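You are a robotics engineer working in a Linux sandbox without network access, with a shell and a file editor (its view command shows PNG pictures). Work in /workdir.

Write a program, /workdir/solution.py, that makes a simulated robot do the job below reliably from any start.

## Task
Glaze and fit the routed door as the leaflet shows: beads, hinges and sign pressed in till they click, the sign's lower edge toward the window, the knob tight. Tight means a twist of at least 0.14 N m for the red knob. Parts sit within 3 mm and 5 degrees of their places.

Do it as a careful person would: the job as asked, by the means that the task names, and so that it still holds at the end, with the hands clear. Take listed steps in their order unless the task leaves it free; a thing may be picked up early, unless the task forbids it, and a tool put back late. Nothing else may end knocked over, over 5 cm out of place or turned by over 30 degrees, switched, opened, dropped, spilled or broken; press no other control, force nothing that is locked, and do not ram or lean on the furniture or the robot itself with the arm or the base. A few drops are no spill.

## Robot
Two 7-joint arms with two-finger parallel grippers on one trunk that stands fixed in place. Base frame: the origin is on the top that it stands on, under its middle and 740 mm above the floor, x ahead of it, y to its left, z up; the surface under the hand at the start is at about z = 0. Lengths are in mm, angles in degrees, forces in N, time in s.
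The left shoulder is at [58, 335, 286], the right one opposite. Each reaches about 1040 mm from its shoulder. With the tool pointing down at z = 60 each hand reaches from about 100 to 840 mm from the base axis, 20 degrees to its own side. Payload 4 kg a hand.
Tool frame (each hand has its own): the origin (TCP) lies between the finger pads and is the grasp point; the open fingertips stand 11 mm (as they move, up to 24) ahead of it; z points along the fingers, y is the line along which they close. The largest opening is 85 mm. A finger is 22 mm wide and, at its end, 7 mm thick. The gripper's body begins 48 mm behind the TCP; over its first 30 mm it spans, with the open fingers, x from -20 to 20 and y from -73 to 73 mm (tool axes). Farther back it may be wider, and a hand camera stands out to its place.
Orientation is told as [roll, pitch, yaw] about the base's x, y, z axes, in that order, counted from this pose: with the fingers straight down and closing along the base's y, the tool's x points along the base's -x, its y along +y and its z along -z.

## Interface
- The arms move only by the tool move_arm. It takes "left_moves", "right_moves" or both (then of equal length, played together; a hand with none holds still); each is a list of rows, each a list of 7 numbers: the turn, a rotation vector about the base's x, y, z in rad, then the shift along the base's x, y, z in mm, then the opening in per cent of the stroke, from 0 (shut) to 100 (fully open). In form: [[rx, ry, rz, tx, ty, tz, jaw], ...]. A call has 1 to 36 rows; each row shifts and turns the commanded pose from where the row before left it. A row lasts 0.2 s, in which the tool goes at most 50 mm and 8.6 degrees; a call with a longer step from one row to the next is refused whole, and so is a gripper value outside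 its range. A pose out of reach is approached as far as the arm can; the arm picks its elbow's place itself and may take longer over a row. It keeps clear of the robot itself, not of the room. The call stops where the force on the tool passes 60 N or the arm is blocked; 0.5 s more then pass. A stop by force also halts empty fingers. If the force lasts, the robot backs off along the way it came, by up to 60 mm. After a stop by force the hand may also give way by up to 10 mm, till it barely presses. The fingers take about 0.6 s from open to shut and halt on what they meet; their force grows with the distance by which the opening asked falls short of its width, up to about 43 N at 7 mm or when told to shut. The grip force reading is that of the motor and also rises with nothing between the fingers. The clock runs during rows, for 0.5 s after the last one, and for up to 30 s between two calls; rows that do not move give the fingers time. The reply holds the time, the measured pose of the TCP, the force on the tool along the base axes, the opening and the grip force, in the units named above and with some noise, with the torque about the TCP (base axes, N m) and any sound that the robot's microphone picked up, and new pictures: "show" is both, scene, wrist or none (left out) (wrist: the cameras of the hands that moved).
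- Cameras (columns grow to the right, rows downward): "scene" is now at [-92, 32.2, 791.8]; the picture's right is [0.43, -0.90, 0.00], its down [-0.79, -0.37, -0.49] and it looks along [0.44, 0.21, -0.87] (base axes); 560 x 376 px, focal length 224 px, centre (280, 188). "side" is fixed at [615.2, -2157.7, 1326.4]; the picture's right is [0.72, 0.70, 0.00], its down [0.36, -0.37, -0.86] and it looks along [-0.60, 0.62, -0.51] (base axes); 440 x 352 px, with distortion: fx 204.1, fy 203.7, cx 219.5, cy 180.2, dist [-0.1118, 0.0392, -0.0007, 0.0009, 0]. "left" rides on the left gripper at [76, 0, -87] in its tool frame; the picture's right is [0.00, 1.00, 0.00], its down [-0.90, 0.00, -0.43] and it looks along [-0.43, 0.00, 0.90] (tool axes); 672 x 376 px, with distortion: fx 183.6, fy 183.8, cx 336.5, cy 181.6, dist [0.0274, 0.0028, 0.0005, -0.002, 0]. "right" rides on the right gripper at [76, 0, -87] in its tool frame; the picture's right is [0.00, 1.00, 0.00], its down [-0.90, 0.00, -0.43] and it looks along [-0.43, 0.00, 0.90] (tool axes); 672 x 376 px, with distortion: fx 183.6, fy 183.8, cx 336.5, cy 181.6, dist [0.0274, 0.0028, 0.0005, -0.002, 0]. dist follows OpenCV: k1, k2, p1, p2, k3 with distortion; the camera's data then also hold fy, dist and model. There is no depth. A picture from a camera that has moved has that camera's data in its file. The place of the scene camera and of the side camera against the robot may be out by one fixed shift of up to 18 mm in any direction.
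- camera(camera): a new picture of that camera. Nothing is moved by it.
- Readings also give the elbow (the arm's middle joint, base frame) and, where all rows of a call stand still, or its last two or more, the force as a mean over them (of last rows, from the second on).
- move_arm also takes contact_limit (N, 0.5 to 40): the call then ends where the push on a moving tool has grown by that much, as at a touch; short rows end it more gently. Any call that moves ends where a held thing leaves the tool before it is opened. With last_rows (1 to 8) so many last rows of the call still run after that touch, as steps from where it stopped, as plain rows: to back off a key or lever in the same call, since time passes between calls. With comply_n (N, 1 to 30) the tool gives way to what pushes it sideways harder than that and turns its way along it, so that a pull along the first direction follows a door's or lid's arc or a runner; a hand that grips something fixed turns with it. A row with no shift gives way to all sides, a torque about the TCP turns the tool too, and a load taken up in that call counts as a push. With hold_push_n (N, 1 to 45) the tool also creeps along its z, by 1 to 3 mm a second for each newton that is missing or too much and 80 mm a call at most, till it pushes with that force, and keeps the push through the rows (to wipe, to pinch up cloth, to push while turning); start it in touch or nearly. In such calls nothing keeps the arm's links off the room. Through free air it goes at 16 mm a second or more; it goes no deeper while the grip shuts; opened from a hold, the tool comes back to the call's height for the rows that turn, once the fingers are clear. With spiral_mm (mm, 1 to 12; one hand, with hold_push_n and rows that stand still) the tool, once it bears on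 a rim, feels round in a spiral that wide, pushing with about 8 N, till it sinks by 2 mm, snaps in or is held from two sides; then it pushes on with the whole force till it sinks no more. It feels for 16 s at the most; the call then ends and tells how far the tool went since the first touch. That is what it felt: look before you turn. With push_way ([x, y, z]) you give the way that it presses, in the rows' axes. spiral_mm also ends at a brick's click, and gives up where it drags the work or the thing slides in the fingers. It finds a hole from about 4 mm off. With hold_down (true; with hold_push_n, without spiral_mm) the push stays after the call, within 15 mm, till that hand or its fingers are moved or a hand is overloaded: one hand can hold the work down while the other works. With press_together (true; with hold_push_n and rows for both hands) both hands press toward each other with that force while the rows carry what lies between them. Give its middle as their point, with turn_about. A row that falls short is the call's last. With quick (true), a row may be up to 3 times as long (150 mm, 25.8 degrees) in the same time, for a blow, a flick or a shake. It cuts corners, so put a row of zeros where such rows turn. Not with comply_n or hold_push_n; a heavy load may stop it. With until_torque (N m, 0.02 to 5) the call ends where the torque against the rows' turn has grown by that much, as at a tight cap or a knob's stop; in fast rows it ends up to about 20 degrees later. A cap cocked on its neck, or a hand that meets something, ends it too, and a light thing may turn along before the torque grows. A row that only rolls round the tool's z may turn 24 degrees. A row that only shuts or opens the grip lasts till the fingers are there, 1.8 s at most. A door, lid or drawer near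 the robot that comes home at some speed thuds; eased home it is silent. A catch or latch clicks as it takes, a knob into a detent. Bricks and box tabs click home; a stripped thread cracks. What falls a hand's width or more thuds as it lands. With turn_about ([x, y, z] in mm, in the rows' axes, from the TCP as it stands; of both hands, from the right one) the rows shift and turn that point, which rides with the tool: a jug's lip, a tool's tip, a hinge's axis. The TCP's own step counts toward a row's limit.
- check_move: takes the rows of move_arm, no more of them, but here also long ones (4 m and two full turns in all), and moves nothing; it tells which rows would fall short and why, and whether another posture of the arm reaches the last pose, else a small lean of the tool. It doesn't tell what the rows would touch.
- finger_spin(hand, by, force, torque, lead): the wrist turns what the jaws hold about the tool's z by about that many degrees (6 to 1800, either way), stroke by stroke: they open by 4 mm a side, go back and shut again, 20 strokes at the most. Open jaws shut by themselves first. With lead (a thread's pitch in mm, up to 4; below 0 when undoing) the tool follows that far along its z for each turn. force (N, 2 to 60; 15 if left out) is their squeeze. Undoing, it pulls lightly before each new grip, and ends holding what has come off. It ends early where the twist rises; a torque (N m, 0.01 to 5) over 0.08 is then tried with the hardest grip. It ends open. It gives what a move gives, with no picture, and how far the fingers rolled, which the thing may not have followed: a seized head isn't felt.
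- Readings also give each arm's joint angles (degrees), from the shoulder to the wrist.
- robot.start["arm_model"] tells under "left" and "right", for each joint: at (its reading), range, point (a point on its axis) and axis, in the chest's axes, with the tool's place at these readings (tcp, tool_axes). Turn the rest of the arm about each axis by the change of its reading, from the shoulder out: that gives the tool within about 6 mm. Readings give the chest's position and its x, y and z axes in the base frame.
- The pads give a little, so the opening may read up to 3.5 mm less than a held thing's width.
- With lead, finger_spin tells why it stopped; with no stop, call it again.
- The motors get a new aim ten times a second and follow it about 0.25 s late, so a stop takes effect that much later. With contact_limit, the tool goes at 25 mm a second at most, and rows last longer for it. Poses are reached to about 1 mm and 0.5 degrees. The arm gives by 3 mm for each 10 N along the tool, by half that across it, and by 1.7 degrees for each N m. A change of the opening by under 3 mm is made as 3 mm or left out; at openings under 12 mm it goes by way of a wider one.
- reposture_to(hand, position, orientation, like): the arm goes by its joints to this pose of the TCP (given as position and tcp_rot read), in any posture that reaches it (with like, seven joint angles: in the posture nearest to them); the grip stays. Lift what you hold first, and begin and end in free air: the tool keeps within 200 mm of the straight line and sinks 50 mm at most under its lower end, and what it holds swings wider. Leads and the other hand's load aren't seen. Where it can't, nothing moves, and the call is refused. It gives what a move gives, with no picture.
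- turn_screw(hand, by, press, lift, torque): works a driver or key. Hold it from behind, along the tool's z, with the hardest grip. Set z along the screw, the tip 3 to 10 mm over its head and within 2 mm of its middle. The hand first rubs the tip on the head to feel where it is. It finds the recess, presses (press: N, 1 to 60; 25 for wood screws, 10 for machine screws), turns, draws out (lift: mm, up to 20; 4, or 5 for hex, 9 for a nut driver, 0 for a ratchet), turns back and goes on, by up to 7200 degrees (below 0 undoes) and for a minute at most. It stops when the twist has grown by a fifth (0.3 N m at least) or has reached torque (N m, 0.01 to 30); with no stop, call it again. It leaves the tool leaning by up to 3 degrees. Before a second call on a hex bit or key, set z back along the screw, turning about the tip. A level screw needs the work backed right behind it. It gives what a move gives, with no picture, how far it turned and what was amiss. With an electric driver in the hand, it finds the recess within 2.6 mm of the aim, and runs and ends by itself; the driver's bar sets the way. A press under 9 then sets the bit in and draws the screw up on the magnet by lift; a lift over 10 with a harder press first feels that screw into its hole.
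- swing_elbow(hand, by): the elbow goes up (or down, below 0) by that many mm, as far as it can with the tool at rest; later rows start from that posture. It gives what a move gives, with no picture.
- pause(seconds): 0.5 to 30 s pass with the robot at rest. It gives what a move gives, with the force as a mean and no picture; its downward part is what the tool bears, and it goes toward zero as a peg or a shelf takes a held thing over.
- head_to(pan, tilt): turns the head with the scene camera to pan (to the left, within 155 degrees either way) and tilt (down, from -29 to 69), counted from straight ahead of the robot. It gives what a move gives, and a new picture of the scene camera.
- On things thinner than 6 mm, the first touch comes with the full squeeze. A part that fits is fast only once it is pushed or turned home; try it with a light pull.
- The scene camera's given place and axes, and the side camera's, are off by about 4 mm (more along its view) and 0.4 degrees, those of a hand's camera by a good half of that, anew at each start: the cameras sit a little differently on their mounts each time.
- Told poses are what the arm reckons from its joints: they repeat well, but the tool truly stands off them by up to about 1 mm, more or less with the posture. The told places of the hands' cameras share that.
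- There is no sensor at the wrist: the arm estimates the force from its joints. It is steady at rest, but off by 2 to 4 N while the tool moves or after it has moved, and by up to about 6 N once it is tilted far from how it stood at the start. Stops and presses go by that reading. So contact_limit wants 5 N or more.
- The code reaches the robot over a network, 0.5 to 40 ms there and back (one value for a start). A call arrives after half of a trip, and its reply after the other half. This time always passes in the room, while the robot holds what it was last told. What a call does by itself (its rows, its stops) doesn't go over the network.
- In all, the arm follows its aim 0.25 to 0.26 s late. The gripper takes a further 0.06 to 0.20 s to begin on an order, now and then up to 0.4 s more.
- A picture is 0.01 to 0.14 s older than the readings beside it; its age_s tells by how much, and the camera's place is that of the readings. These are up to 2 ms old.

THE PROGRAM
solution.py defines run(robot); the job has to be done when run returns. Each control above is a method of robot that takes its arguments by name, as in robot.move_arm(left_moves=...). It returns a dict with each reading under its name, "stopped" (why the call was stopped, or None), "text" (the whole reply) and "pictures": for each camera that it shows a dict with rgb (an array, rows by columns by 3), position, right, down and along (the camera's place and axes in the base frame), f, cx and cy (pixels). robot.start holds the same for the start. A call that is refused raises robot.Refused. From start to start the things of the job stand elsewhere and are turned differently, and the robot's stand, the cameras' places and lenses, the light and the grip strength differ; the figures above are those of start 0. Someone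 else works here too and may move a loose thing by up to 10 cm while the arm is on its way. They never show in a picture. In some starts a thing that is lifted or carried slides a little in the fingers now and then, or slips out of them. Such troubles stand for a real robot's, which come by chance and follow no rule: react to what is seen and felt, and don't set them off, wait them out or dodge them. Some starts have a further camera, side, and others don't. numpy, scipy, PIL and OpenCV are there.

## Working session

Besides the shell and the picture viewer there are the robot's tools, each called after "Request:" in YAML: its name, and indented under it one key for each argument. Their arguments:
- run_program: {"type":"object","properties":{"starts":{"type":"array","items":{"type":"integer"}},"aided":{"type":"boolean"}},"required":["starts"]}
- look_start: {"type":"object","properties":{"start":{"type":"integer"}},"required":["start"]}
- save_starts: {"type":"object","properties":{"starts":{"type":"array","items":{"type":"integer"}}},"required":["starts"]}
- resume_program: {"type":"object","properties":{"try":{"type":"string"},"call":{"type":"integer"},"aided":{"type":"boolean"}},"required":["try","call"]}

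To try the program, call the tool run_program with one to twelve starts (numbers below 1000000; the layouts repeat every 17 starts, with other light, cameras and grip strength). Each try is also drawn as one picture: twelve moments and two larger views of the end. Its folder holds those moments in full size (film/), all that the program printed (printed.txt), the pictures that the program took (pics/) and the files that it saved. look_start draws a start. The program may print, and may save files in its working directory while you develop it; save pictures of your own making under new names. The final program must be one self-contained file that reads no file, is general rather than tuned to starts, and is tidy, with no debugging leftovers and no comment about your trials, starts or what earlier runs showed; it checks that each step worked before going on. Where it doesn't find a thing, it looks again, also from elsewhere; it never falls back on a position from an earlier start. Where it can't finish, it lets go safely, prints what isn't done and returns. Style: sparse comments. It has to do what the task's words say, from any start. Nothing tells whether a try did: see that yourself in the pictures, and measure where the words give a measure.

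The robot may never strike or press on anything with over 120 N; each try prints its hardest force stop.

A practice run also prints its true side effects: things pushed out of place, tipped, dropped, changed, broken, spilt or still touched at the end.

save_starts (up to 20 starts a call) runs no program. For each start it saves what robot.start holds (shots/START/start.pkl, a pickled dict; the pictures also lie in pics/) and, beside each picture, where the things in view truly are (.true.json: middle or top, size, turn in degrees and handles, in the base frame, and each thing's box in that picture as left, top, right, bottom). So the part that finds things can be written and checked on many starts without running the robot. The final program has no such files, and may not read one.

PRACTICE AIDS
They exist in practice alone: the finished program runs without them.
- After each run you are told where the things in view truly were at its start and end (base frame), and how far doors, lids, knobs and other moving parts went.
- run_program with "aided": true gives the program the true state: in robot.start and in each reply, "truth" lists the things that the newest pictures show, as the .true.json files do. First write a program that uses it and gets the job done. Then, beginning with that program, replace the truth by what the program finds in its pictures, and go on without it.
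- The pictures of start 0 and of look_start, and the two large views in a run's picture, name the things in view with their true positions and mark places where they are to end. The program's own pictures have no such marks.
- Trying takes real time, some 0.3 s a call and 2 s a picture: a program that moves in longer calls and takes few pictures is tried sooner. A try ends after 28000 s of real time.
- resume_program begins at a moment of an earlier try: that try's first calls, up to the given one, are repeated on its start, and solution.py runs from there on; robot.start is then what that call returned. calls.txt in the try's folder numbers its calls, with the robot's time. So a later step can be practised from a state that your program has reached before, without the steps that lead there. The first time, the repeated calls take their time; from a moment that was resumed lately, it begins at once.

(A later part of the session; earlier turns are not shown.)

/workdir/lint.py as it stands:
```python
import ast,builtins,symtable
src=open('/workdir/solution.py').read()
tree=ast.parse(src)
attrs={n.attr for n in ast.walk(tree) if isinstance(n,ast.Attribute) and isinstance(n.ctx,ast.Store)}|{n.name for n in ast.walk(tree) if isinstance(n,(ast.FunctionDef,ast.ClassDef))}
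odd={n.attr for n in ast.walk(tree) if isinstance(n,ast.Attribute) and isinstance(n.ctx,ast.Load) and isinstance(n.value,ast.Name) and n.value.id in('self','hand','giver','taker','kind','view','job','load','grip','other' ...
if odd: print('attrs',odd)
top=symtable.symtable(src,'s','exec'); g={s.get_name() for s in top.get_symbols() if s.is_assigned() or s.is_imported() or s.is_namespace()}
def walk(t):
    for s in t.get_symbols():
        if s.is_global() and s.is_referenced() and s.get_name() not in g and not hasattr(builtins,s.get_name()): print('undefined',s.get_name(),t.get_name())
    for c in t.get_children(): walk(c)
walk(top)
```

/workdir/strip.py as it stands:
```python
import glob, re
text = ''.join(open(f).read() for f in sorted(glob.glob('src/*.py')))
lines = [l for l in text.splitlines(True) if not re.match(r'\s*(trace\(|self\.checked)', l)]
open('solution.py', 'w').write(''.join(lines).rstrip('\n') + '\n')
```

```bash
cd /workdir && python3 strip.py && python3 lint.py && python3 unused.py; awk 'length>120' solution.py; wc solution.py; sed -n 1,360p solution.py
```

```text
unused def run
unused local sequel {'_part', '_opening'}
offset 0
 1853 11138 90915 solution.py
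"""Glaze and fit the cabinet door: pane, long beads, short beads, sign, hinges, knob."""
import collections
import contextlib
import functools
import heapq
import itertools

import cv2
import numpy as np
from scipy.spatial import ConvexHull
from scipy.spatial.transform import Rotation


# ---------------------------------------------------------------- poses and solids (mm, degrees)

def shift(x=0.0, y=0.0, z=0.0):
    T = np.eye(4)
    T[:3, 3] = x, y, z
    return T


def spin(rotvec):
    T = np.eye(4)
    T[:3, :3] = cv2.Rodrigues(np.asarray(rotvec, float))[0]
    return T


def turn(axis, degrees):
    return spin(np.radians(degrees) * np.eye(3)['xyz'.index(axis)])


def inv(T):
    return np.linalg.inv(T)


def apply(T, points):
    return np.asarray(points, float) @ T[:3, :3].T + T[:3, 3]


def placed(T, position):
    T = T.copy()
    T[:3, 3] = position
    return T


def rotvec(T):
    return Rotation.from_matrix(T[:3, :3]).as_rotvec()


def apart(A, B):
    """Distance and angle between two poses."""
    return np.linalg.norm(A[:3, 3] - B[:3, 3]), np.degrees(np.linalg.norm(rotvec(inv(A) @ B)))


def heading(v):
    return np.degrees(np.arctan2(v[1], v[0]))


def unit(v):
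    return v / np.maximum(np.linalg.norm(v, axis=-1, keepdims=True), 1e-9)


def angle(a, b):
    return np.degrees(np.arccos(np.clip(np.dot(a, b), -1, 1)))


def leaning(up):
    """The smallest turn that takes z to this direction."""
    up = unit(np.asarray(up, float))
    axis = np.cross((0, 0, 1), up) if up[2] > -0.9999 else np.array([1.0, 0, 0])
    return spin(unit(axis) * np.arccos(np.clip(up[2], -1, 1)))


def ranked(options, extra):
    """Options, each led by its cost, cheapest first; the extra cost is worked out only where it may matter."""
    heap = [(option[0], i, False) for i, option in enumerate(options)]
    heapq.heapify(heap)
    while heap and heap[0][0] < np.inf:
        cost, i, whole = heapq.heappop(heap)
        if whole:
            yield cost, *options[i][1:]
        else:
            heapq.heappush(heap, (cost + extra(*options[i][1:]), i, True))


def least(options):
    return next(options, (np.inf,))[0]


def box(xs, ys, zs):
    return np.array(list(itertools.product(xs, ys, zs)), float)


def lathe(*rings, sides=12):
    a = np.arange(sides) * 2 * np.pi / sides
    return np.vstack([np.c_[r * np.cos(a), r * np.sin(a), np.full(sides, z)] for r, z in rings])


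class Shape:
    """A union of convex solids, with sample points along its edges."""

    def __init__(self, solids, step=3.0):
        self.solids, self.planes, samples = solids, [], []
        for corners in solids:
            hull = ConvexHull(corners)
            self.planes.append(np.unique(hull.equations.round(5), axis=0))
            for i, (tri, others) in enumerate(zip(hull.simplices, hull.neighbors)):
                for k, j in enumerate(others):
                    n1, n2 = hull.equations[i, :3], hull.equations[j, :3]
                    if j > i and n1 @ n2 < 0.9999:
                        a, b = corners[np.delete(tri, k)]
                        n = max(1, round(np.linalg.norm(b - a) / step))
                        samples += [(a + (b - a) * (m + 0.5) / n, unit(b - a), n1, n2) for m in range(n)]
        self.points, self.dirs, self.normals1, self.normals2 = np.array(samples).transpose(1, 0, 2)
        self.corners = np.vstack(solids)
        self.cloud = np.vstack([self.corners, self.points])

    def distance(self, points):
        return np.min([(points @ p[:, :3].T + p[:, 3]).max(-1) for p in self.planes], axis=0)

    def hit(self, eye, points):
        """Where each ray from the eye first meets the shape, as a fraction of the way to its point."""
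        first = np.full(len(points), np.inf)
        for p in self.planes:
            slope = (points - eye) @ p[:, :3].T
            t = -(p[:, :3] @ eye + p[:, 3]) / np.where(np.abs(slope) < 1e-9, 1e-9, slope)
            enter, leave = np.where(slope < 0, t, 0).max(1), np.where(slope >= 0, t, np.inf).min(1)
            first = np.where(enter < leave, np.minimum(first, enter), first)
        return first

    def gap(self, other, T):
        """The distance to another shape that stands at T in this one's frame."""
        return min(self.distance(apply(T, other.cloud)).min(), other.distance(apply(inv(T), self.cloud)).min())

    def creases(self, eye):
        """Samples on sharp edges whose two faces are both in sight: points, directions, a way across."""
        ray = unit(eye - self.points)
        k = np.flatnonzero((np.minimum((ray * self.normals1).sum(1), (ray * self.normals2).sum(1)) > 0.1)
                           & ((self.normals1 * self.normals2).sum(1) < 0.3))
        k = k[self.hit(eye, self.points[k]) > 0.997]
        return self.points[k], self.dirs[k], self.normals1[k] - self.normals2[k]

    def outline(self, eye):
        """Edge samples on the silhouette: points, directions, outward normals, how squarely their face is seen."""
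        ray = unit(eye - self.points)
        c1, c2 = (ray * self.normals1).sum(1), (ray * self.normals2).sum(1)
        k = np.flatnonzero((c1 > 0) != (c2 > 0))
        out = unit(np.cross(ray[k], self.dirs[k]))
        out *= np.sign((out * (self.normals1[k] + self.normals2[k])).sum(1))[:, None]
        free = np.isinf(self.hit(eye, self.points[k] + 0.4 * out))
        k = k[free]
        return self.points[k], self.dirs[k], out[free], np.maximum(c1, c2)[k]


# ---------------------------------------------------------------- the robot

DOWN = np.diag([-1.0, 1.0, -1.0, 1.0])
UPPER_ARM, FOREARM, WRIST = 421.0, 314.0, 310.0
STROKE = 85.0
PAD = 11.0
CAMERA = (76.0, 0.0, -87.0)
MAST = [box((-100, 40), (-55, 60), (0, 100)),
        np.vstack([box((-78, -22), (-28, 28), (100,)), box((-188, -132), (-28, 28), (800,))])]


def tip_reach(opening):
    return np.interp(opening, (0, 20, 38, 59, 72, 85), (24.2, 24.2, 22.8, 19.3, 15.8, 11.0))


@functools.lru_cache(None)
def gripper(opening):
    """Fingertips, fingers, links, palm, wrist and what stands out from it, in the tool frame."""
    tip, y = tip_reach(opening), opening / 2
    finger = [box((-PAD, PAD), (y, y + 7), (tip - 7, tip)),
              box((-PAD, PAD), (y, y + 13), (tip - 43, tip - 7)),
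              np.vstack([box((-14, 14), (y, y + 33), (tip - 44,)), box((-19, 19), (5, 65 + y / 5), (-78, -98))])]
    return Shape([s * (1, side, 1) for s in finger for side in (1, -1)] + [
        box((-20, 20), (-42, 42), (-100, -57)),
        lathe((42, -100), (48, -WRIST - 45), sides=6),
        box((40, 100), (-15, 15), (-125, -82)),
        box((-56, -30), (-16, 16), (-125, -80)),
        box((40, 86), (-46, 46), (-182, -155))], step=25)


@functools.lru_cache(None)
def fingers(opening):
    return Shape(gripper(opening).solids[:7], step=8)


# ---------------------------------------------------------------- the door
# Its frame: origin on the bench under its middle, x toward the hinges, y toward the sign.

FACE = 24.0
GLASS_TOP = 16.0
REBATE = (58.0, 95.0)
POCKET = (50.8, 13.8)
POCKET_Y = 123.0
HOLES = [(79.0, y, FACE) for y in (-99.0, -71.0, 71.0, 99.0)]
STUD_X = -79.0
PITCH = 1.0
WORK_AREA = ((-420, 400), (-555, 640))

DOOR = Shape([box((-114, 114), (-164, 164), (0, 6)), box((-100, 100), (-150, 150), (0, GLASS_TOP)),
              box((STUD_X - 3, STUD_X + 3), (-3, 3), (FACE, 36))]
             + [box((s * 58, s * 100), (-150, 150), (0, FACE)) for s in (1, -1)]
             + [box((-100, 100), (s * 95, s * 150), (0, FACE)) for s in (1, -1)]
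             + [box((s * 75, s * 114), (t * 125, t * 164), (0, 20)) for s in (1, -1) for t in (1, -1)], step=100)
LEAFLET = Shape([np.vstack([box((0, 193), (-210, 210), (0,)), box((134,), (-210, 210), (265,))])], step=15)
PAGE = Shape([np.vstack([box((0, 1), (-210, 210), (0,)), box((134,), (-210, 210), (265,))])], step=10)


# ---------------------------------------------------------------- the parts

# A grip is the tool's pose in the part's frame; it fits if the part can be put into its place with it.
Grip = collections.namedtuple('Grip', 'tool width cost fits')


def pinches(seat, width, pitches, offsets=(0,), fits=False):
    """Grips across the y of a frame, with the fingertips no deeper than its origin."""
    return [Grip(seat @ shift(offset, 0, PAD * abs(np.sin(np.radians(pitch)))) @ turn('y', pitch) @ turn('z', flip)
                 @ shift(z=tip_reach(width)) @ DOWN, width, (pitch / 10) ** 2 + fits * abs(offset) / 8, fits)
            for pitch in pitches for offset in offsets for flip in (0, 180)]


def clasps(middle, width, pitches, depth, fits=False):
    """Grips across y from all round a point, with the fingertips past it."""
    return [Grip(shift(*middle) @ turn('y', pitch) @ turn('z', flip) @ shift(z=tip_reach(width) - depth) @ DOWN,
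                 width, 8 - depth + fits * (pitch / 8) ** 2, fits) for pitch in pitches for flip in (0, 180)]


def bar(length, width):
    """A chart pattern for a strip with nothing of its colour round it."""
    x, y = length / 2, width / 2
    return [(-x, x, -y, y, 1), (-x, x, y + 6, y + 14, -0.2), (-x, x, -y - 14, -y - 6, -0.2),
            (x + 8, x + 24, -y, y, -0.3), (-x - 24, -x - 8, -y, y, -0.3)]


class Kind:
    """A sort of part: its look, the ways it can lie (the right way up first), and how it can be held."""

    def __init__(self, name, colour, solids, pattern, yaws, spins, rests, twins, grips, unseen=(), rim=FACE,
                 proud=1.5, snaps=True, drops=()):
        self.name, self.colour, self.pattern, self.yaws, self.spins = name, colour, pattern, yaws, spins
        self.rests, self.twins, self.grips = rests, twins, grips
        self.rim = rim          # the highest level that it has to clear on its way in
        self.proud = proud      # how high it stands in its place before it is driven home
        self.snaps = snaps
        # Ways to lay it down, each led by a cost; from some it tips over into a better rest.
        self.drops = [(cost, turn('y', pitch)) for pitch, cost in drops] or [(20 * n, T) for n, T in enumerate(rests)]
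        self.shape = Shape(solids, step=2.5)
        self.body = Shape(solids + list(unseen), step=12)
        self.middle = self.shape.cloud.mean(0)
        self.touches = pinches(shift(*self.summit(np.eye(4), (0, 0, 0))), 0, LEANS)

    def summit(self, T, point=None):
        """Where it is met from above, over a point of its own: its middle unless told otherwise."""
        point = self.middle if point is None else np.array(point)
        depth = self.shape.hit(point + 100 * T[2, :3], point[None])[0]
        return apply(T, point) + (0, 0, 100 * (1 - depth))

    def foot(self, T):
        return apply(T, self.body.corners)[:, 2].min()

    def resting(self, T, level):
        return shift(z=level - self.foot(T)) @ T

    def tilt(self, T, rest):
        """How far it lies from a rest."""
        return min(angle((T @ twin)[2, :3], rest[2, :3]) for twin in self.twins)

    def lies_at(self, T, place):
        if self is KNOB:        # on its stud, only its head is seen well
            x, y, z = apply(inv(place) @ T, (0, 0, HEAD))
            return np.hypot(x, y) < 8 and z > HEAD - 4
        x, y, z = (inv(place) @ T)[:3, 3]
        twist = min(apart(T @ twin, place)[1] for twin in (FLIPS if self in BEADS else self.twins))
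        if self in BEADS:
            x /= 4      # its ends are hard to see there
        return np.hypot(x, y) < 3 and z < self.proud + 2 and twist < 4


LEVEL = np.eye(4)
LEANS = (0, -6, 6, -12, 12, -18, 18)
STEEP = LEANS + (-26, 26, -35, 35)
HALF_TURN = range(0, 180, 6)
FULL_TURN = range(0, 360, 30)
FLIPS = [LEVEL] + [turn(axis, 180) for axis in 'zxy']
ROLLS = [turn('x', roll) for roll in (0, 90, -90, 180)]


def bead(name, length, offsets, rim):
    return Kind(name, 'brown', [box((-length / 2, length / 2), (-5.5, 5.5), (-8.5, 8.5))], bar(length, 11), HALF_TURN,
                (0,), ROLLS, FLIPS[:2],
                pinches(shift(z=2), 11, LEANS, (0, -16, 16) + offsets, fits=True)
                + [g for roll in ROLLS[1:3] for g in pinches(roll @ shift(z=-3.5), 17, STEEP, offsets)]
                + pinches(ROLLS[3] @ shift(z=2), 11, LEANS, (0,) + offsets[:2]), rim=rim, proud=2.0)


PANE = Kind('pane', 'green', [box((-33, 33), (-11, 11), (3, 15)), box((-11, 11), (-33, 33), (3, 15))],
            [(-33, 33, -11, 11, 0.5), (-11, 11, -33, 33, 0.5)]
            + [(x - 8, x + 8, y - 8, y + 8, -0.25) for x in (-27, 27) for y in (-27, 27)], range(0, 90, 10), (0,),
            [LEVEL], FLIPS[:2],
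            [g for yaw in (0, 90) for g in pinches(shift(z=4.5) @ turn('z', yaw), 66, LEANS + (-24, 24), fits=True)],
            unseen=[box((-57, 57), (-94, 94), (0, 3))], proud=0.0, snaps=False)
GLASS = Shape(PANE.body.solids[2:], step=4)
LONG_BEAD = bead('long bead', 189, (-36, 36, -56, 56), FACE)
SHORT_BEAD = bead('short bead', 92, (-34, 34), 33.0)
BEADS = (LONG_BEAD, SHORT_BEAD)
GRAIN = (-6, -6, 1, 5, 4, 8)     # how much lighter a bead's side is 1 to 6 mm above its middle than below
SIGN = Kind('sign', 'green', [box((-49.8, 49.8), (-12.8, 12.8), (-5.8, 5.8))], bar(100, 20), HALF_TURN, (0,),
            ROLLS, [LEVEL],
            pinches(shift(z=-0.5), 26, LEANS, (0, -16, 16, -34, 34), fits=True)
            + [g for roll in ROLLS[1:3] for g in pinches(roll @ shift(z=3), 12, STEEP, (0, -36, 36))]
            + pinches(ROLLS[3] @ shift(z=-3.5), 26, STEEP, (0, -36, 36)))
LETTERS = np.array([[c == '#' for c in row] for row in (
    '..########...##..##########...########..##########........####.....###.##########...',
    '..###........##..###....###...###..........###...........######....###.####....###..',
    '..########...##..#########.....#######.....###..........########...###.####....###..',
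    '..###........##..###...###..........###....###.........##########..###.####...####..',
    '..###........##..###....###...########.....###.........###....###..###..#########...')], float)
HINGE = Kind('hinge', 'brass',
             [box((-10.9, 23.5), (-23.8, 23.8), (0, 3)), box((-6.8, 6.8), (-19.8, 19.8), (3, 10.4)),
              apply(shift(23.5, 0, 5.2) @ turn('x', 90), lathe((4.2, -23.8), (4.2, 23.8), sides=8)),
              box((23.8, 26), (-23.8, 23.8), (5.2, 23.6))],
             [(-16, 16, -16, 16, 1.3), (-44, 44, -44, 44, -0.6)], (0,), FULL_TURN,
             [turn('y', pitch) for pitch in (24.8, -50, 95, 204)], [LEVEL],
             pinches(shift(z=4), 40, (0, -6, 6, -12, 12, -16, 16), fits=True)
             + [g for depth in (3, 8) for g in clasps((9, 0, 5), 48, range(0, 360, 12), depth)]
             + [g._replace(cost=g.cost + 10) for y, z, roll in ((0, 13, 0), (-14, 21, 90), (14, 21, -90))
                for g in pinches(shift(24.9, y, z) @ turn('x', roll) @ turn('z', 90), 2.2, STEEP)],
             unseen=[lathe((3.6, 0), (3.6, -8), (1.5, -10.5), sides=6) + (0, y, 0) for y in (-14, 14)], proud=9.0,
             drops=((24.8, 0), (45, 6), (5, 6), (70, 12), (-50, 20), (-60, 26), (105, 24), (120, 26), (204, 60)))
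HEAD = 22.2     # from the knob's foot to the middle of its head
KNOB = Kind('knob', 'red',
            [lathe((8.6, 0), (8.6, 16)), lathe((9, 15), (16.1, 17.2), (16.1, 27.2), (12.2, 30.3), (1, 31))],
            [(-10, 10, -10, 10, 1.2), (-32, 32, -32, 32, -0.6)], (0,), FULL_TURN,
            [LEVEL, turn('y', 66), turn('y', 175)], [turn('z', yaw) for yaw in range(0, 360, 30)],
            clasps((0, 0, HEAD), 32, (0, -10, 10, -20, 20), 8, fits=True)
            + clasps((0, 0, HEAD), 32, range(30, 181, 15), 6), rim=36.0, proud=6.4, snaps=False,
            drops=((0, 0), (66, 20), (90, 24), (175, 60)))

STEPS = [(PANE, [shift(z=13)]),
         (LONG_BEAD, [shift(s * 52.2, 0, 24.5) @ turn('z', s * 90) for s in (1, -1)]),
         (SHORT_BEAD, [shift(0, s * 89.2, 24.5) @ turn('z', 90 + s * 90) for s in (1, -1)]),
         (SIGN, [shift(0, POCKET_Y, 26.8)]),
         (HINGE, [shift(77.7, y, FACE) for y in (85, -85)]),
         (KNOB, [shift(STUD_X, 0, FACE)])]


# ---------------------------------------------------------------- seeing

def filled(mask):
    out = np.zeros(mask.shape, np.uint8)
    cv2.drawContours(out, cv2.findContours(mask.astype(np.uint8), cv2.RETR_EXTERNAL, cv2.CHAIN_APPROX_SIMPLE)[0],
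                     -1, 1, -1)
    return out


def grown(mask, pixels):
    return cv2.dilate(mask.astype(np.uint8), np.ones((2 * pixels + 1,) * 2, np.uint8)) > 0
```

```bash
cd /workdir && sed -n 360,760p solution.py
```

```text
    return cv2.dilate(mask.astype(np.uint8), np.ones((2 * pixels + 1,) * 2, np.uint8)) > 0


def disc(pixels):
    return cv2.getStructuringElement(cv2.MORPH_ELLIPSE, (pixels, pixels))


def matted(mask, rgb):
    """The mask with the blurred pixels round it that are more of its colour than of what lies beyond."""
    def mean(where):
        weight = np.dstack([where.astype(np.float32)] * 3)
        return cv2.blur(rgb * weight, (9, 9)) / (cv2.blur(weight, (9, 9)) + 1e-6)

    rgb = rgb.astype(np.float32)
    inner, outer = mean(mask), mean(~grown(mask, 2))
    return (mask > 0) | grown(mask, 1) & (((rgb - 0.45 * inner - 0.55 * outer) * (inner - outer)).sum(2) > 0)


def hsv(rgb):
    h, s, v = cv2.split(cv2.cvtColor(cv2.GaussianBlur(rgb.astype(np.float32) / 255, (0, 0), 0.6), cv2.COLOR_RGB2HSV))
    return np.where(h > 300, h - 360, h), s, v


def white_balance(rgb):
    """Gains that bring the bench to a set grey."""
    _, s, v = hsv(rgb)
    bench = (s < 0.27) & (v > 0.2) & (v < 0.56)
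    return np.array([100, 106, 107]) / np.median(rgb[bench], axis=0) if bench.mean() > 0.02 else np.ones(3)


def colour_masks(rgb):
    h, s, v = hsv(rgb)
    lit = v > 0.07
    masks = dict(
        green=filled((h > 100) & (h < 165) & (s > np.interp(v, (0.35, 0.55, 0.8), (0.27, 0.21, 0.17))) & lit),
        red=filled((h > -15) & (h < 9) & (s > 0.3) & lit),
        brown=(h >= 8) & (h < 24) & (s > 0.36) & lit,
        brass=(h > 26) & (h < 95) & (s > np.select([h < 34.5, h < 50], [0.8, 0.54], 0.6)) & lit,
        gleam=(v > 0.8) | ((h > 36) & (h < 75) & (s > 0.3) & (v > 0.5)),
        glare=(v > 0.85) & (s < 0.2),
        shade=(v < 0.22) & (s < 0.66),
        pale=(h > 38) & (h < 130) & (s > np.interp(h, (48, 58), (0.18, 0.05))) & (s < 0.55) & (v > 0.55),
        white=filled((s < 0.2) & (v > np.where(rgb[..., 0] > 0.97 * rgb[..., 2], 0.62, 0.8))),
        wall=(h > 30) & (h < 75) & (s > 0.25) & (v < 0.62),
        thing=((s > 0.3) & (v > 0.13)) | (v > 0.8))
    for name in ('green', 'red', 'brown'):
        masks[name] = matted(masks[name], rgb)
    return {name: m.astype(np.uint8) for name, m in masks.items()}


def brass_mask(masks, on_door):
    """Brass with its highlights; on the door only those that are not like its wood."""
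    brass = masks['brass'] & ~(masks['shade'] & on_door)
    core = cv2.morphologyEx(brass, cv2.MORPH_OPEN, disc(3))
    core |= masks['glare'] & grown(core, 20)
    return filled(brass | masks['gleam'] & (cv2.morphologyEx(core, cv2.MORPH_CLOSE, disc(15)) | ~on_door))


def sample(image, uv, how=cv2.INTER_LINEAR):
    """Image values at an array of pixel positions; zero outside."""
    flat = np.clip(uv, -9, 9999).astype(np.float32).reshape(-1, 2)
    n = len(flat)
    flat = np.vstack([flat, np.zeros((-n % 256 + 256, 2), np.float32)]).reshape(-1, 256, 2)
    values = cv2.remap(image, flat, None, how)
    return values.reshape(-1, *image.shape[2:])[:n].reshape(*uv.shape[:-1], *image.shape[2:])


class View:
    """An undistorted picture of a hand's camera."""

    def __init__(self, hand, picture, tool, opening):
        self.hand, self.tool = hand, tool
        self.focal = np.array([picture['f'], picture.get('fy', picture['f'])])
        self.centre = np.array([picture['cx'], picture['cy']])
        K = np.vstack([np.c_[np.diag(self.focal), self.centre], (0, 0, 1)])
        size = picture['rgb'].shape[1::-1]
        mx, my = cv2.initUndistortRectifyMap(K, np.array(picture.get('dist', np.zeros(5)), float), None, K, size,
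                                             cv2.CV_32FC1)
        self.rgb = cv2.remap(picture['rgb'], mx, my, cv2.INTER_CUBIC)
        if hand.gains is None:
            hand.gains = white_balance(self.rgb[:size[1] // 2])
        self.masks = colour_masks(self.rgb * hand.gains)
        self.told = shift(*picture['position'])
        axes = np.array([picture['right'], picture['down'], picture['along']]).T
        self.told[:3, :3] = Rotation.from_matrix(axes).as_matrix()
        self.seen = (mx > 2) & (mx < size[0] - 3) & (my > 2) & (my < size[1] - 3)
        self.hide(fingers(round(opening)), tool, 3)

    @property
    def pose(self):
        return self.told @ self.hand.mount

    def pixels(self, points):
        c = apply(inv(self.pose), points)
        return np.where(c[..., 2:] > 5, c[..., :2] / np.maximum(c[..., 2:], 5) * self.focal + self.centre, -99)

    def drawn(self, shape, T):
        mask = np.zeros(self.seen.shape, np.uint8)
        T = inv(self.pose) @ T
        for corners in shape.solids:
            c = apply(T, corners)
            front, back = c[c[:, 2] >= 5][:, None], c[c[:, 2] < 5][None]
            if len(front):
                cut = front + (back - front) * (front[..., 2:] - 5) / (front[..., 2:] - back[..., 2:])
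                c = np.concatenate([front, cut], axis=1).reshape(-1, 3)
                uv = (c[:, :2] / c[:, 2:] * self.focal + self.centre) * 16
                cv2.fillConvexPoly(mask, cv2.convexHull(uv.round().astype(np.int32)), 1, cv2.LINE_8, 4)
        return mask > 0

    def hide(self, shape, T, pixels):
        self.seen &= ~grown(self.drawn(shape, T), pixels)

    def sees(self, uv):
        return sample(self.seen.view(np.uint8), uv, cv2.INTER_NEAREST) > 0

    def shows(self, colour, uv):
        return sample(self.masks[colour], uv, cv2.INTER_NEAREST) > 0

    def profiles(self, points, dirs, outward, reach):
        """Lines of pixels across model edges, from inside to outside, for those that are in sight."""
        uv = self.pixels(points)
        along = unit(self.pixels(points + 0.2 * dirs) - uv)
        across = along[:, ::-1] * (1, -1)
        across *= np.sign(((self.pixels(points + 0.2 * outward) - uv) * across).sum(1))[:, None]
        steps = np.arange(-reach - 3, reach + 3.01, 0.25)
        lines = uv[:, None] + across[:, None] * steps[:, None]
        k = np.flatnonzero(self.sees(lines).all(1))
        strips = lines[k] + along[k, None] * np.array([-1, 0, 1])[:, None, None, None]
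        return k, uv[k], across[k], steps, strips


def peak(strength, allowed):
    """Per row, the sub-sample index of the highest allowed local maximum, and its height."""
    a, b, c = strength[:, :-2], strength[:, 1:-1], strength[:, 2:]
    height = np.where((b >= a) & (b > c) & allowed[..., 1:-1], b, 0)
    i, j = np.arange(len(b)), height.argmax(1)
    return j + 1 + 0.5 * (a - c)[i, j] / np.minimum((a - 2 * b + c)[i, j], -1e-6), height[i, j]


def outline_edges(view, shape, colour, T, reach):
    """Where the silhouette of a shape of this colour lies in the picture."""
    points, dirs, outward, square = shape.outline(apply(inv(T), view.pose[:3, 3]))
    R = T[:3, :3].T
    k, uv, across, steps, strips = view.profiles(apply(T, points), dirs @ R, outward @ R, reach)
    inside = np.cumsum(view.shows(colour, strips).mean(0), axis=1)
    step = (2 * inside[:, 12:-12] - inside[:, :-24] - inside[:, 24:]) / 12
    best = (step - 0.15 * np.abs(steps[12:-12]) / reach).argmax(1)
    rough = steps[12:-12][best]
    rgb = sample(view.rgb.astype(np.float32), strips, cv2.INTER_CUBIC).mean(0)
    index, height = peak(np.linalg.norm(rgb[:, 4:] - rgb[:, :-4], axis=2), np.abs(steps[2:-2] - rough[:, None]) < 1.3)
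    sharp = height > 6
    offset = np.where(sharp, steps[2] + 0.25 * index, rough)
    weight = np.where(sharp, 1, 0.3) * np.clip(square[k] / 0.25, 0.2, 1)
    good = step[np.arange(len(k)), best] > 0.5
    return points[k][good], (uv + across * offset[:, None])[good], across[good], weight[good]


def contrast_edges(view, T, reach, points, dirs, outward):
    """The strongest change of colour near each of these edge samples."""
    R = T[:3, :3].T
    k, uv, across, steps, strips = view.profiles(apply(T, points), dirs @ R, outward @ R, reach)
    rgb = sample(view.rgb.astype(np.float32), strips, cv2.INTER_CUBIC).mean(0)
    index, height = peak(np.linalg.norm(rgb[:, 4:] - rgb[:, :-4], axis=2), np.abs(steps[2:-2]) <= reach)
    return points[k], uv + across * (steps[2] + 0.25 * index)[:, None], across, np.clip(height / 20, 0, 1) ** 2


def part_edges(kind, view, T, reach):
    found = outline_edges(view, kind.shape, kind.colour, T, reach)
    if reach > 2 or kind is KNOB:
        return found
    *inner, weight = contrast_edges(view, T, reach, *kind.shape.creases(apply(inv(T), view.pose[:3, 3])))
    return tuple(map(np.concatenate, zip(found, (*inner, 0.3 * weight))))


def door_rim():
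    rows = []
    for (hx, hy), y, side in (((100, 150), 0, 1), (REBATE, 0, -1), (POCKET, POCKET_Y, -1)):
        for s in (-1, 1):
            rows += [((s * hx, y + t, FACE), (0, 1, 0), (s * side, 0, 0)) for t in np.arange(4 - hy, hy - 3, 5)]
            rows += [((t, y + s * hy, FACE), (1, 0, 0), (0, s * side, 0)) for t in np.arange(4 - hx, hx - 3, 5)]
    return np.array(rows, float).transpose(1, 0, 2)


DOOR_RIM = door_rim()


def door_edges(view, T, reach):
    """Where the door's light face ends in the picture."""
    points, dirs, outward = DOOR_RIM
    R = T[:3, :3].T
    k, uv, across, steps, strips = view.profiles(apply(T, points), dirs @ R, outward @ R, reach)
    light = sample(view.rgb[..., :2].mean(2, dtype=np.float32), strips, cv2.INTER_CUBIC).mean(0)
    index, height = peak(light[:, :-4] - light[:, 4:], np.abs(steps[2:-2]) <= reach)
    good = (height > 10) & (light[:, :8].mean(1) > 100)
    offset = steps[2] + 0.25 * index
    return points[k][good], (uv + across * offset[:, None])[good], across[good], np.clip(height[good] / 30, 0, 1)


def pixel_slopes(view, T, points, uv, across):
    """Edge errors in pixels, and their slopes for small motions of the model and of the camera."""
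    M = inv(view.pose) @ T
    c = apply(M, points)
    flat = c[:, :2] / c[:, 2:]
    error = ((flat * view.focal + view.centre - uv) * across).sum(1)
    g = across * view.focal
    g = np.c_[g, -(g * flat).sum(1)] / c[:, 2:]
    own = g @ M[:3, :3]
    return error, np.c_[own, np.cross(points, own)], -np.c_[g, np.cross(c, g)]


def nudged(T, step):
    return T @ shift(*step[:3]) @ spin(step[3:])


def offset_of(T):
    return np.r_[T[:3, 3], rotvec(T)]


def firmness(mm, degrees, frame=np.eye(4)):
    """Weights that tie a pose to a guess, given its spread along and about the axes of a frame."""
    R = frame[:3, :3].T
    return np.diag(1 / np.r_[mm * np.ones(3), np.radians(degrees) * np.ones(3)]) @ np.kron(np.eye(2), R)


def fitted(edges, T, views, tie, reaches, calibrate=None):
    """Move a pose (and a hand's camera mount) until its edges lie on those in the views; also tells the misfit."""
    guess, errors = T, np.zeros(0)
    mount_tie = firmness(3.0, 0.3) if calibrate else firmness(1e-4, 1e-5)
    for reach in reaches:
        found = [edges(view, T, reach) for view in views]
        for _ in range(3):
            errors, own, mount = map(np.concatenate, zip(*(pixel_slopes(v, T, *f[:3]) for v, f in zip(views, found))))
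            weight = np.concatenate([f[3] for f in found]) / (1 + (errors / (0.3 * reach)) ** 2)
            weight = np.sqrt(weight) / 0.5
            A = np.vstack([np.c_[own, mount] * weight[:, None], np.c_[tie, 0 * tie], np.c_[0 * tie, mount_tie]])
            b = np.r_[errors * weight, tie @ offset_of(inv(guess) @ T),
                      mount_tie @ offset_of(calibrate.mount) if calibrate else np.zeros(6)]
            step = np.linalg.lstsq(A, -b, rcond=None)[0]
            T = nudged(T, step[:6])
            if calibrate:
                calibrate.mount = nudged(calibrate.mount, step[6:])
    return T, (np.median(np.abs(errors)) if len(errors) > 12 else np.inf)


def overlap(shape, colour, T, views, pixels=4):
    """How well the shape's silhouettes cover that colour around them, from 0 to 1."""
    both = either = 0
    for view in views:
        drawn = view.drawn(shape, T)
        shown = (view.masks[colour] > 0) & grown(drawn, pixels)
        both += np.count_nonzero(drawn & shown & view.seen)
        either += np.count_nonzero((drawn | shown) & view.seen)
    return both / max(either, 30)


class Chart:
    """A level grid on which the views are laid together."""

    def __init__(self, frame, xs, ys, cell):
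        self.frame, self.cell = frame, cell
        self.grid = np.stack(np.meshgrid(np.arange(*xs, cell), np.arange(*ys, cell), 0, indexing='ij'), -1)[:, :, 0]

    def evidence(self, views, colour, height):
        """The share of the views that show this colour at each cell, and how many see the cell."""
        points = apply(self.frame, self.grid + (0, 0, height))
        shown = count = 0
        for view in views:
            uv = view.pixels(points)
            seen = view.sees(uv) / np.linalg.norm(points - view.pose[:3, 3], axis=-1) ** 2
            shown, count = shown + seen * view.shows(colour, uv), count + seen
        return (shown / np.maximum(count, 1e-12)).astype(np.float32), count > 0

    def kernel(self, pattern, yaw):
        n = int(max(np.abs(p[:4]).max() for p in pattern) * 1.42 / self.cell) + 1
        u = np.arange(-n, n + 1) * self.cell
        c, s = np.cos(np.radians(yaw)), np.sin(np.radians(yaw))
        x, y = u[:, None] * c + u * s, u * c - u[:, None] * s
        patches = [((x >= x0) & (x <= x1) & (y >= y0) & (y <= y1), w) for x0, x1, y0, y1, w in pattern]
        return sum(m * w / max(m.sum(), 1) for m, w in patches).astype(np.float32)

    def matches(self, views, colour, heights, pattern, yaws, least, spacing):
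        """Scores and poses where a pattern of weighted rectangles fits the colour, best first."""
        options, scores = list(itertools.product(heights, yaws)), []
        for height in heights:
            evidence = self.evidence(views, colour, height)[0]
            scores += [cv2.filter2D(evidence, -1, self.kernel(pattern, yaw), borderType=cv2.BORDER_CONSTANT)
                       for yaw in yaws]
        best, which = np.max(scores, axis=0), np.argmax(scores, axis=0)
        found = []
        while best.max() > least and len(found) < 6:
            at = np.unravel_index(best.argmax(), best.shape)
            height, yaw = options[which[at]]
            found.append((best[at], self.frame @ shift(*self.grid[at][:2], height) @ turn('z', yaw)))
            best[np.linalg.norm(self.grid - self.grid[at], axis=-1) < spacing] = -1
        return found


def refitted(kind, T, views, tie, reaches=(5, 3, 2, 1.5)):
    return fitted(functools.partial(part_edges, kind), T, views, tie, reaches)[0]


def likeness(kind, T, views):
    return overlap(kind.shape, kind.colour, T, views)


def glass_contrast(T, views):
    weights = [contrast_edges(view, T, 2, *GLASS.outline(apply(inv(T), view.pose[:3, 3]))[:3])[3] for view in views]
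    return np.concatenate(weights + [[0]]).mean()


def legibility(T, views):
    """How well the sign's letters show on its face at this pose; zero if that face isn't seen."""
    rows, columns = np.indices(LETTERS.shape)
    points = apply(T, np.stack([columns - 41.5, 4.0 - 2 * rows, np.full(rows.shape, 5.8)], -1))
    scores = []
    for view in views:
        uv = view.pixels(points)
        seen = view.sees(uv)
        if seen.sum() > 100 and unit(view.pose[:3, 3] - T[:3, 3]) @ T[:3, 2] > 0.25:
            light = sample(view.rgb[..., 0].astype(np.float32), uv)[seen]
            scores.append(np.corrcoef(light, LETTERS[seen])[0, 1] - 0.25 if light.std() > 4 else -0.25)
    return np.mean(scores) if scores else 0.0


def grain(T, views):
    """Above zero if a bead's grain shows that its top is on top at this pose."""
    score = 0.0
    for view in views:
        facing = unit(apply(inv(T), view.pose[:3, 3]))[1]
        upper = box(range(-40, 41, 4), (5.5 * np.sign(facing),), range(1, 7))
        uv = view.pixels(apply(T, [upper, upper * (1, 1, -1)]))
        light = np.log(sample(view.rgb[..., 0].astype(np.float32), uv).clip(1)) * view.sees(uv).all(0)
        score += facing ** 2 * (light[0] - light[1]).reshape(-1, 6).mean(0) @ GRAIN
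    return score


def settled(kind, T, views):
    """The part refitted as lying squarely on the bench or the door, if it nearly does."""
    for level, rest in itertools.product((0.0, FACE), kind.rests):
        if abs(kind.foot(T) - level) < 4 and kind.tilt(T, rest) < (20 if kind in BEADS else 7):
            up = min((twin[:3, :3] @ rest[2, :3] for twin in kind.twins), key=lambda up: angle(up, T[2, :3]))
            flat = kind.resting(placed(inv(leaning(T[:3, :3] @ up)) @ T, T[:3, 3]), level)
            flat = refitted(kind, flat, views, firmness((3, 3, 0.01), (0.01, 0.01, 3), inv(flat)), (3, 2, 1.5))
            if likeness(kind, flat, views) > likeness(kind, T, views) - 0.025:
                return flat
    return T


def best_fit(kind, guesses, views):
    for count, reaches in ((8, (7, 4)), (1, (4, 3, 2, 1.5))):
        guesses = [refitted(kind, T, views, firmness(8, 10), reaches) for T in guesses]
        guesses = sorted(guesses, key=lambda T: -likeness(kind, T, views))[:count]
    return guesses[0]


def recognised(kind, views, near, expected=()):
    """The pose of a part of this kind that lies near a point, or None."""
    chart = Chart(shift(*near[:2]), (-170, 170), (-170, 170), 2.5)
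    spots = chart.matches(views, kind.colour, (6, 14, 22, 32, 42), kind.pattern, kind.yaws, 0.45, 22)
    spots = [T for _, T in sorted(spots, key=lambda s: np.linalg.norm(s[1][:2, 3] - near[:2]) / 300 - s[0])[:3]]
    for first in spots:
        guesses = [spot @ turn('z', yaw) @ rest @ shift(*-kind.middle)
                   for spot in spots if np.linalg.norm((spot - first)[:2, 3]) < 40
                   for rest in kind.rests for yaw in kind.spins]
        T = best_fit(kind, guesses + list(expected), views)
        if kind is HINGE and 0.6 < likeness(kind, T, views) < 0.88:     # it may lean on something or stand on end
            tumbled = [shift(*apply(T, kind.middle)) @ spin(tumble) @ turn('x', 20) @ shift(*-kind.middle)
                       for tumble in Rotation.create_group('I').as_rotvec()]
            T = best_fit(kind, [T] + tumbled, views)
        T = settled(kind, T, views)
        if likeness(kind, T, views) > 0.78 and overlap(kind.shape, kind.colour, T, views, 12) > 0.65:
            if kind is PANE:
                return max(T, T @ turn('z', 90), key=lambda T: glass_contrast(T, views))
            if kind is SIGN:
                return max((T @ flip for flip in FLIPS), key=lambda T: legibility(T, views))
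            if kind in BEADS:
                return max(T, T @ ROLLS[3], key=lambda T: grain(T, views) + 0.6 * T[2, 2])
            return T
    return None


# ---------------------------------------------------------------- moving

class Trouble(Exception):
    """A step did not go as planned."""


class NoWay(Trouble):
    """A move was found impossible before it began."""


class Slipped(Trouble):
    """A held part is gone."""

    def __init__(self, hand):
        super().__init__(f'the {hand.load.kind.name} slipped out of the {hand.side} hand')
        self.place = hand.pose @ hand.load.pose


def tool_pose(position, yaw, approach=(0, 0, -1)):
    return shift(*position) @ leaning(-np.asarray(approach, float)) @ turn('z', yaw) @ DOWN
```

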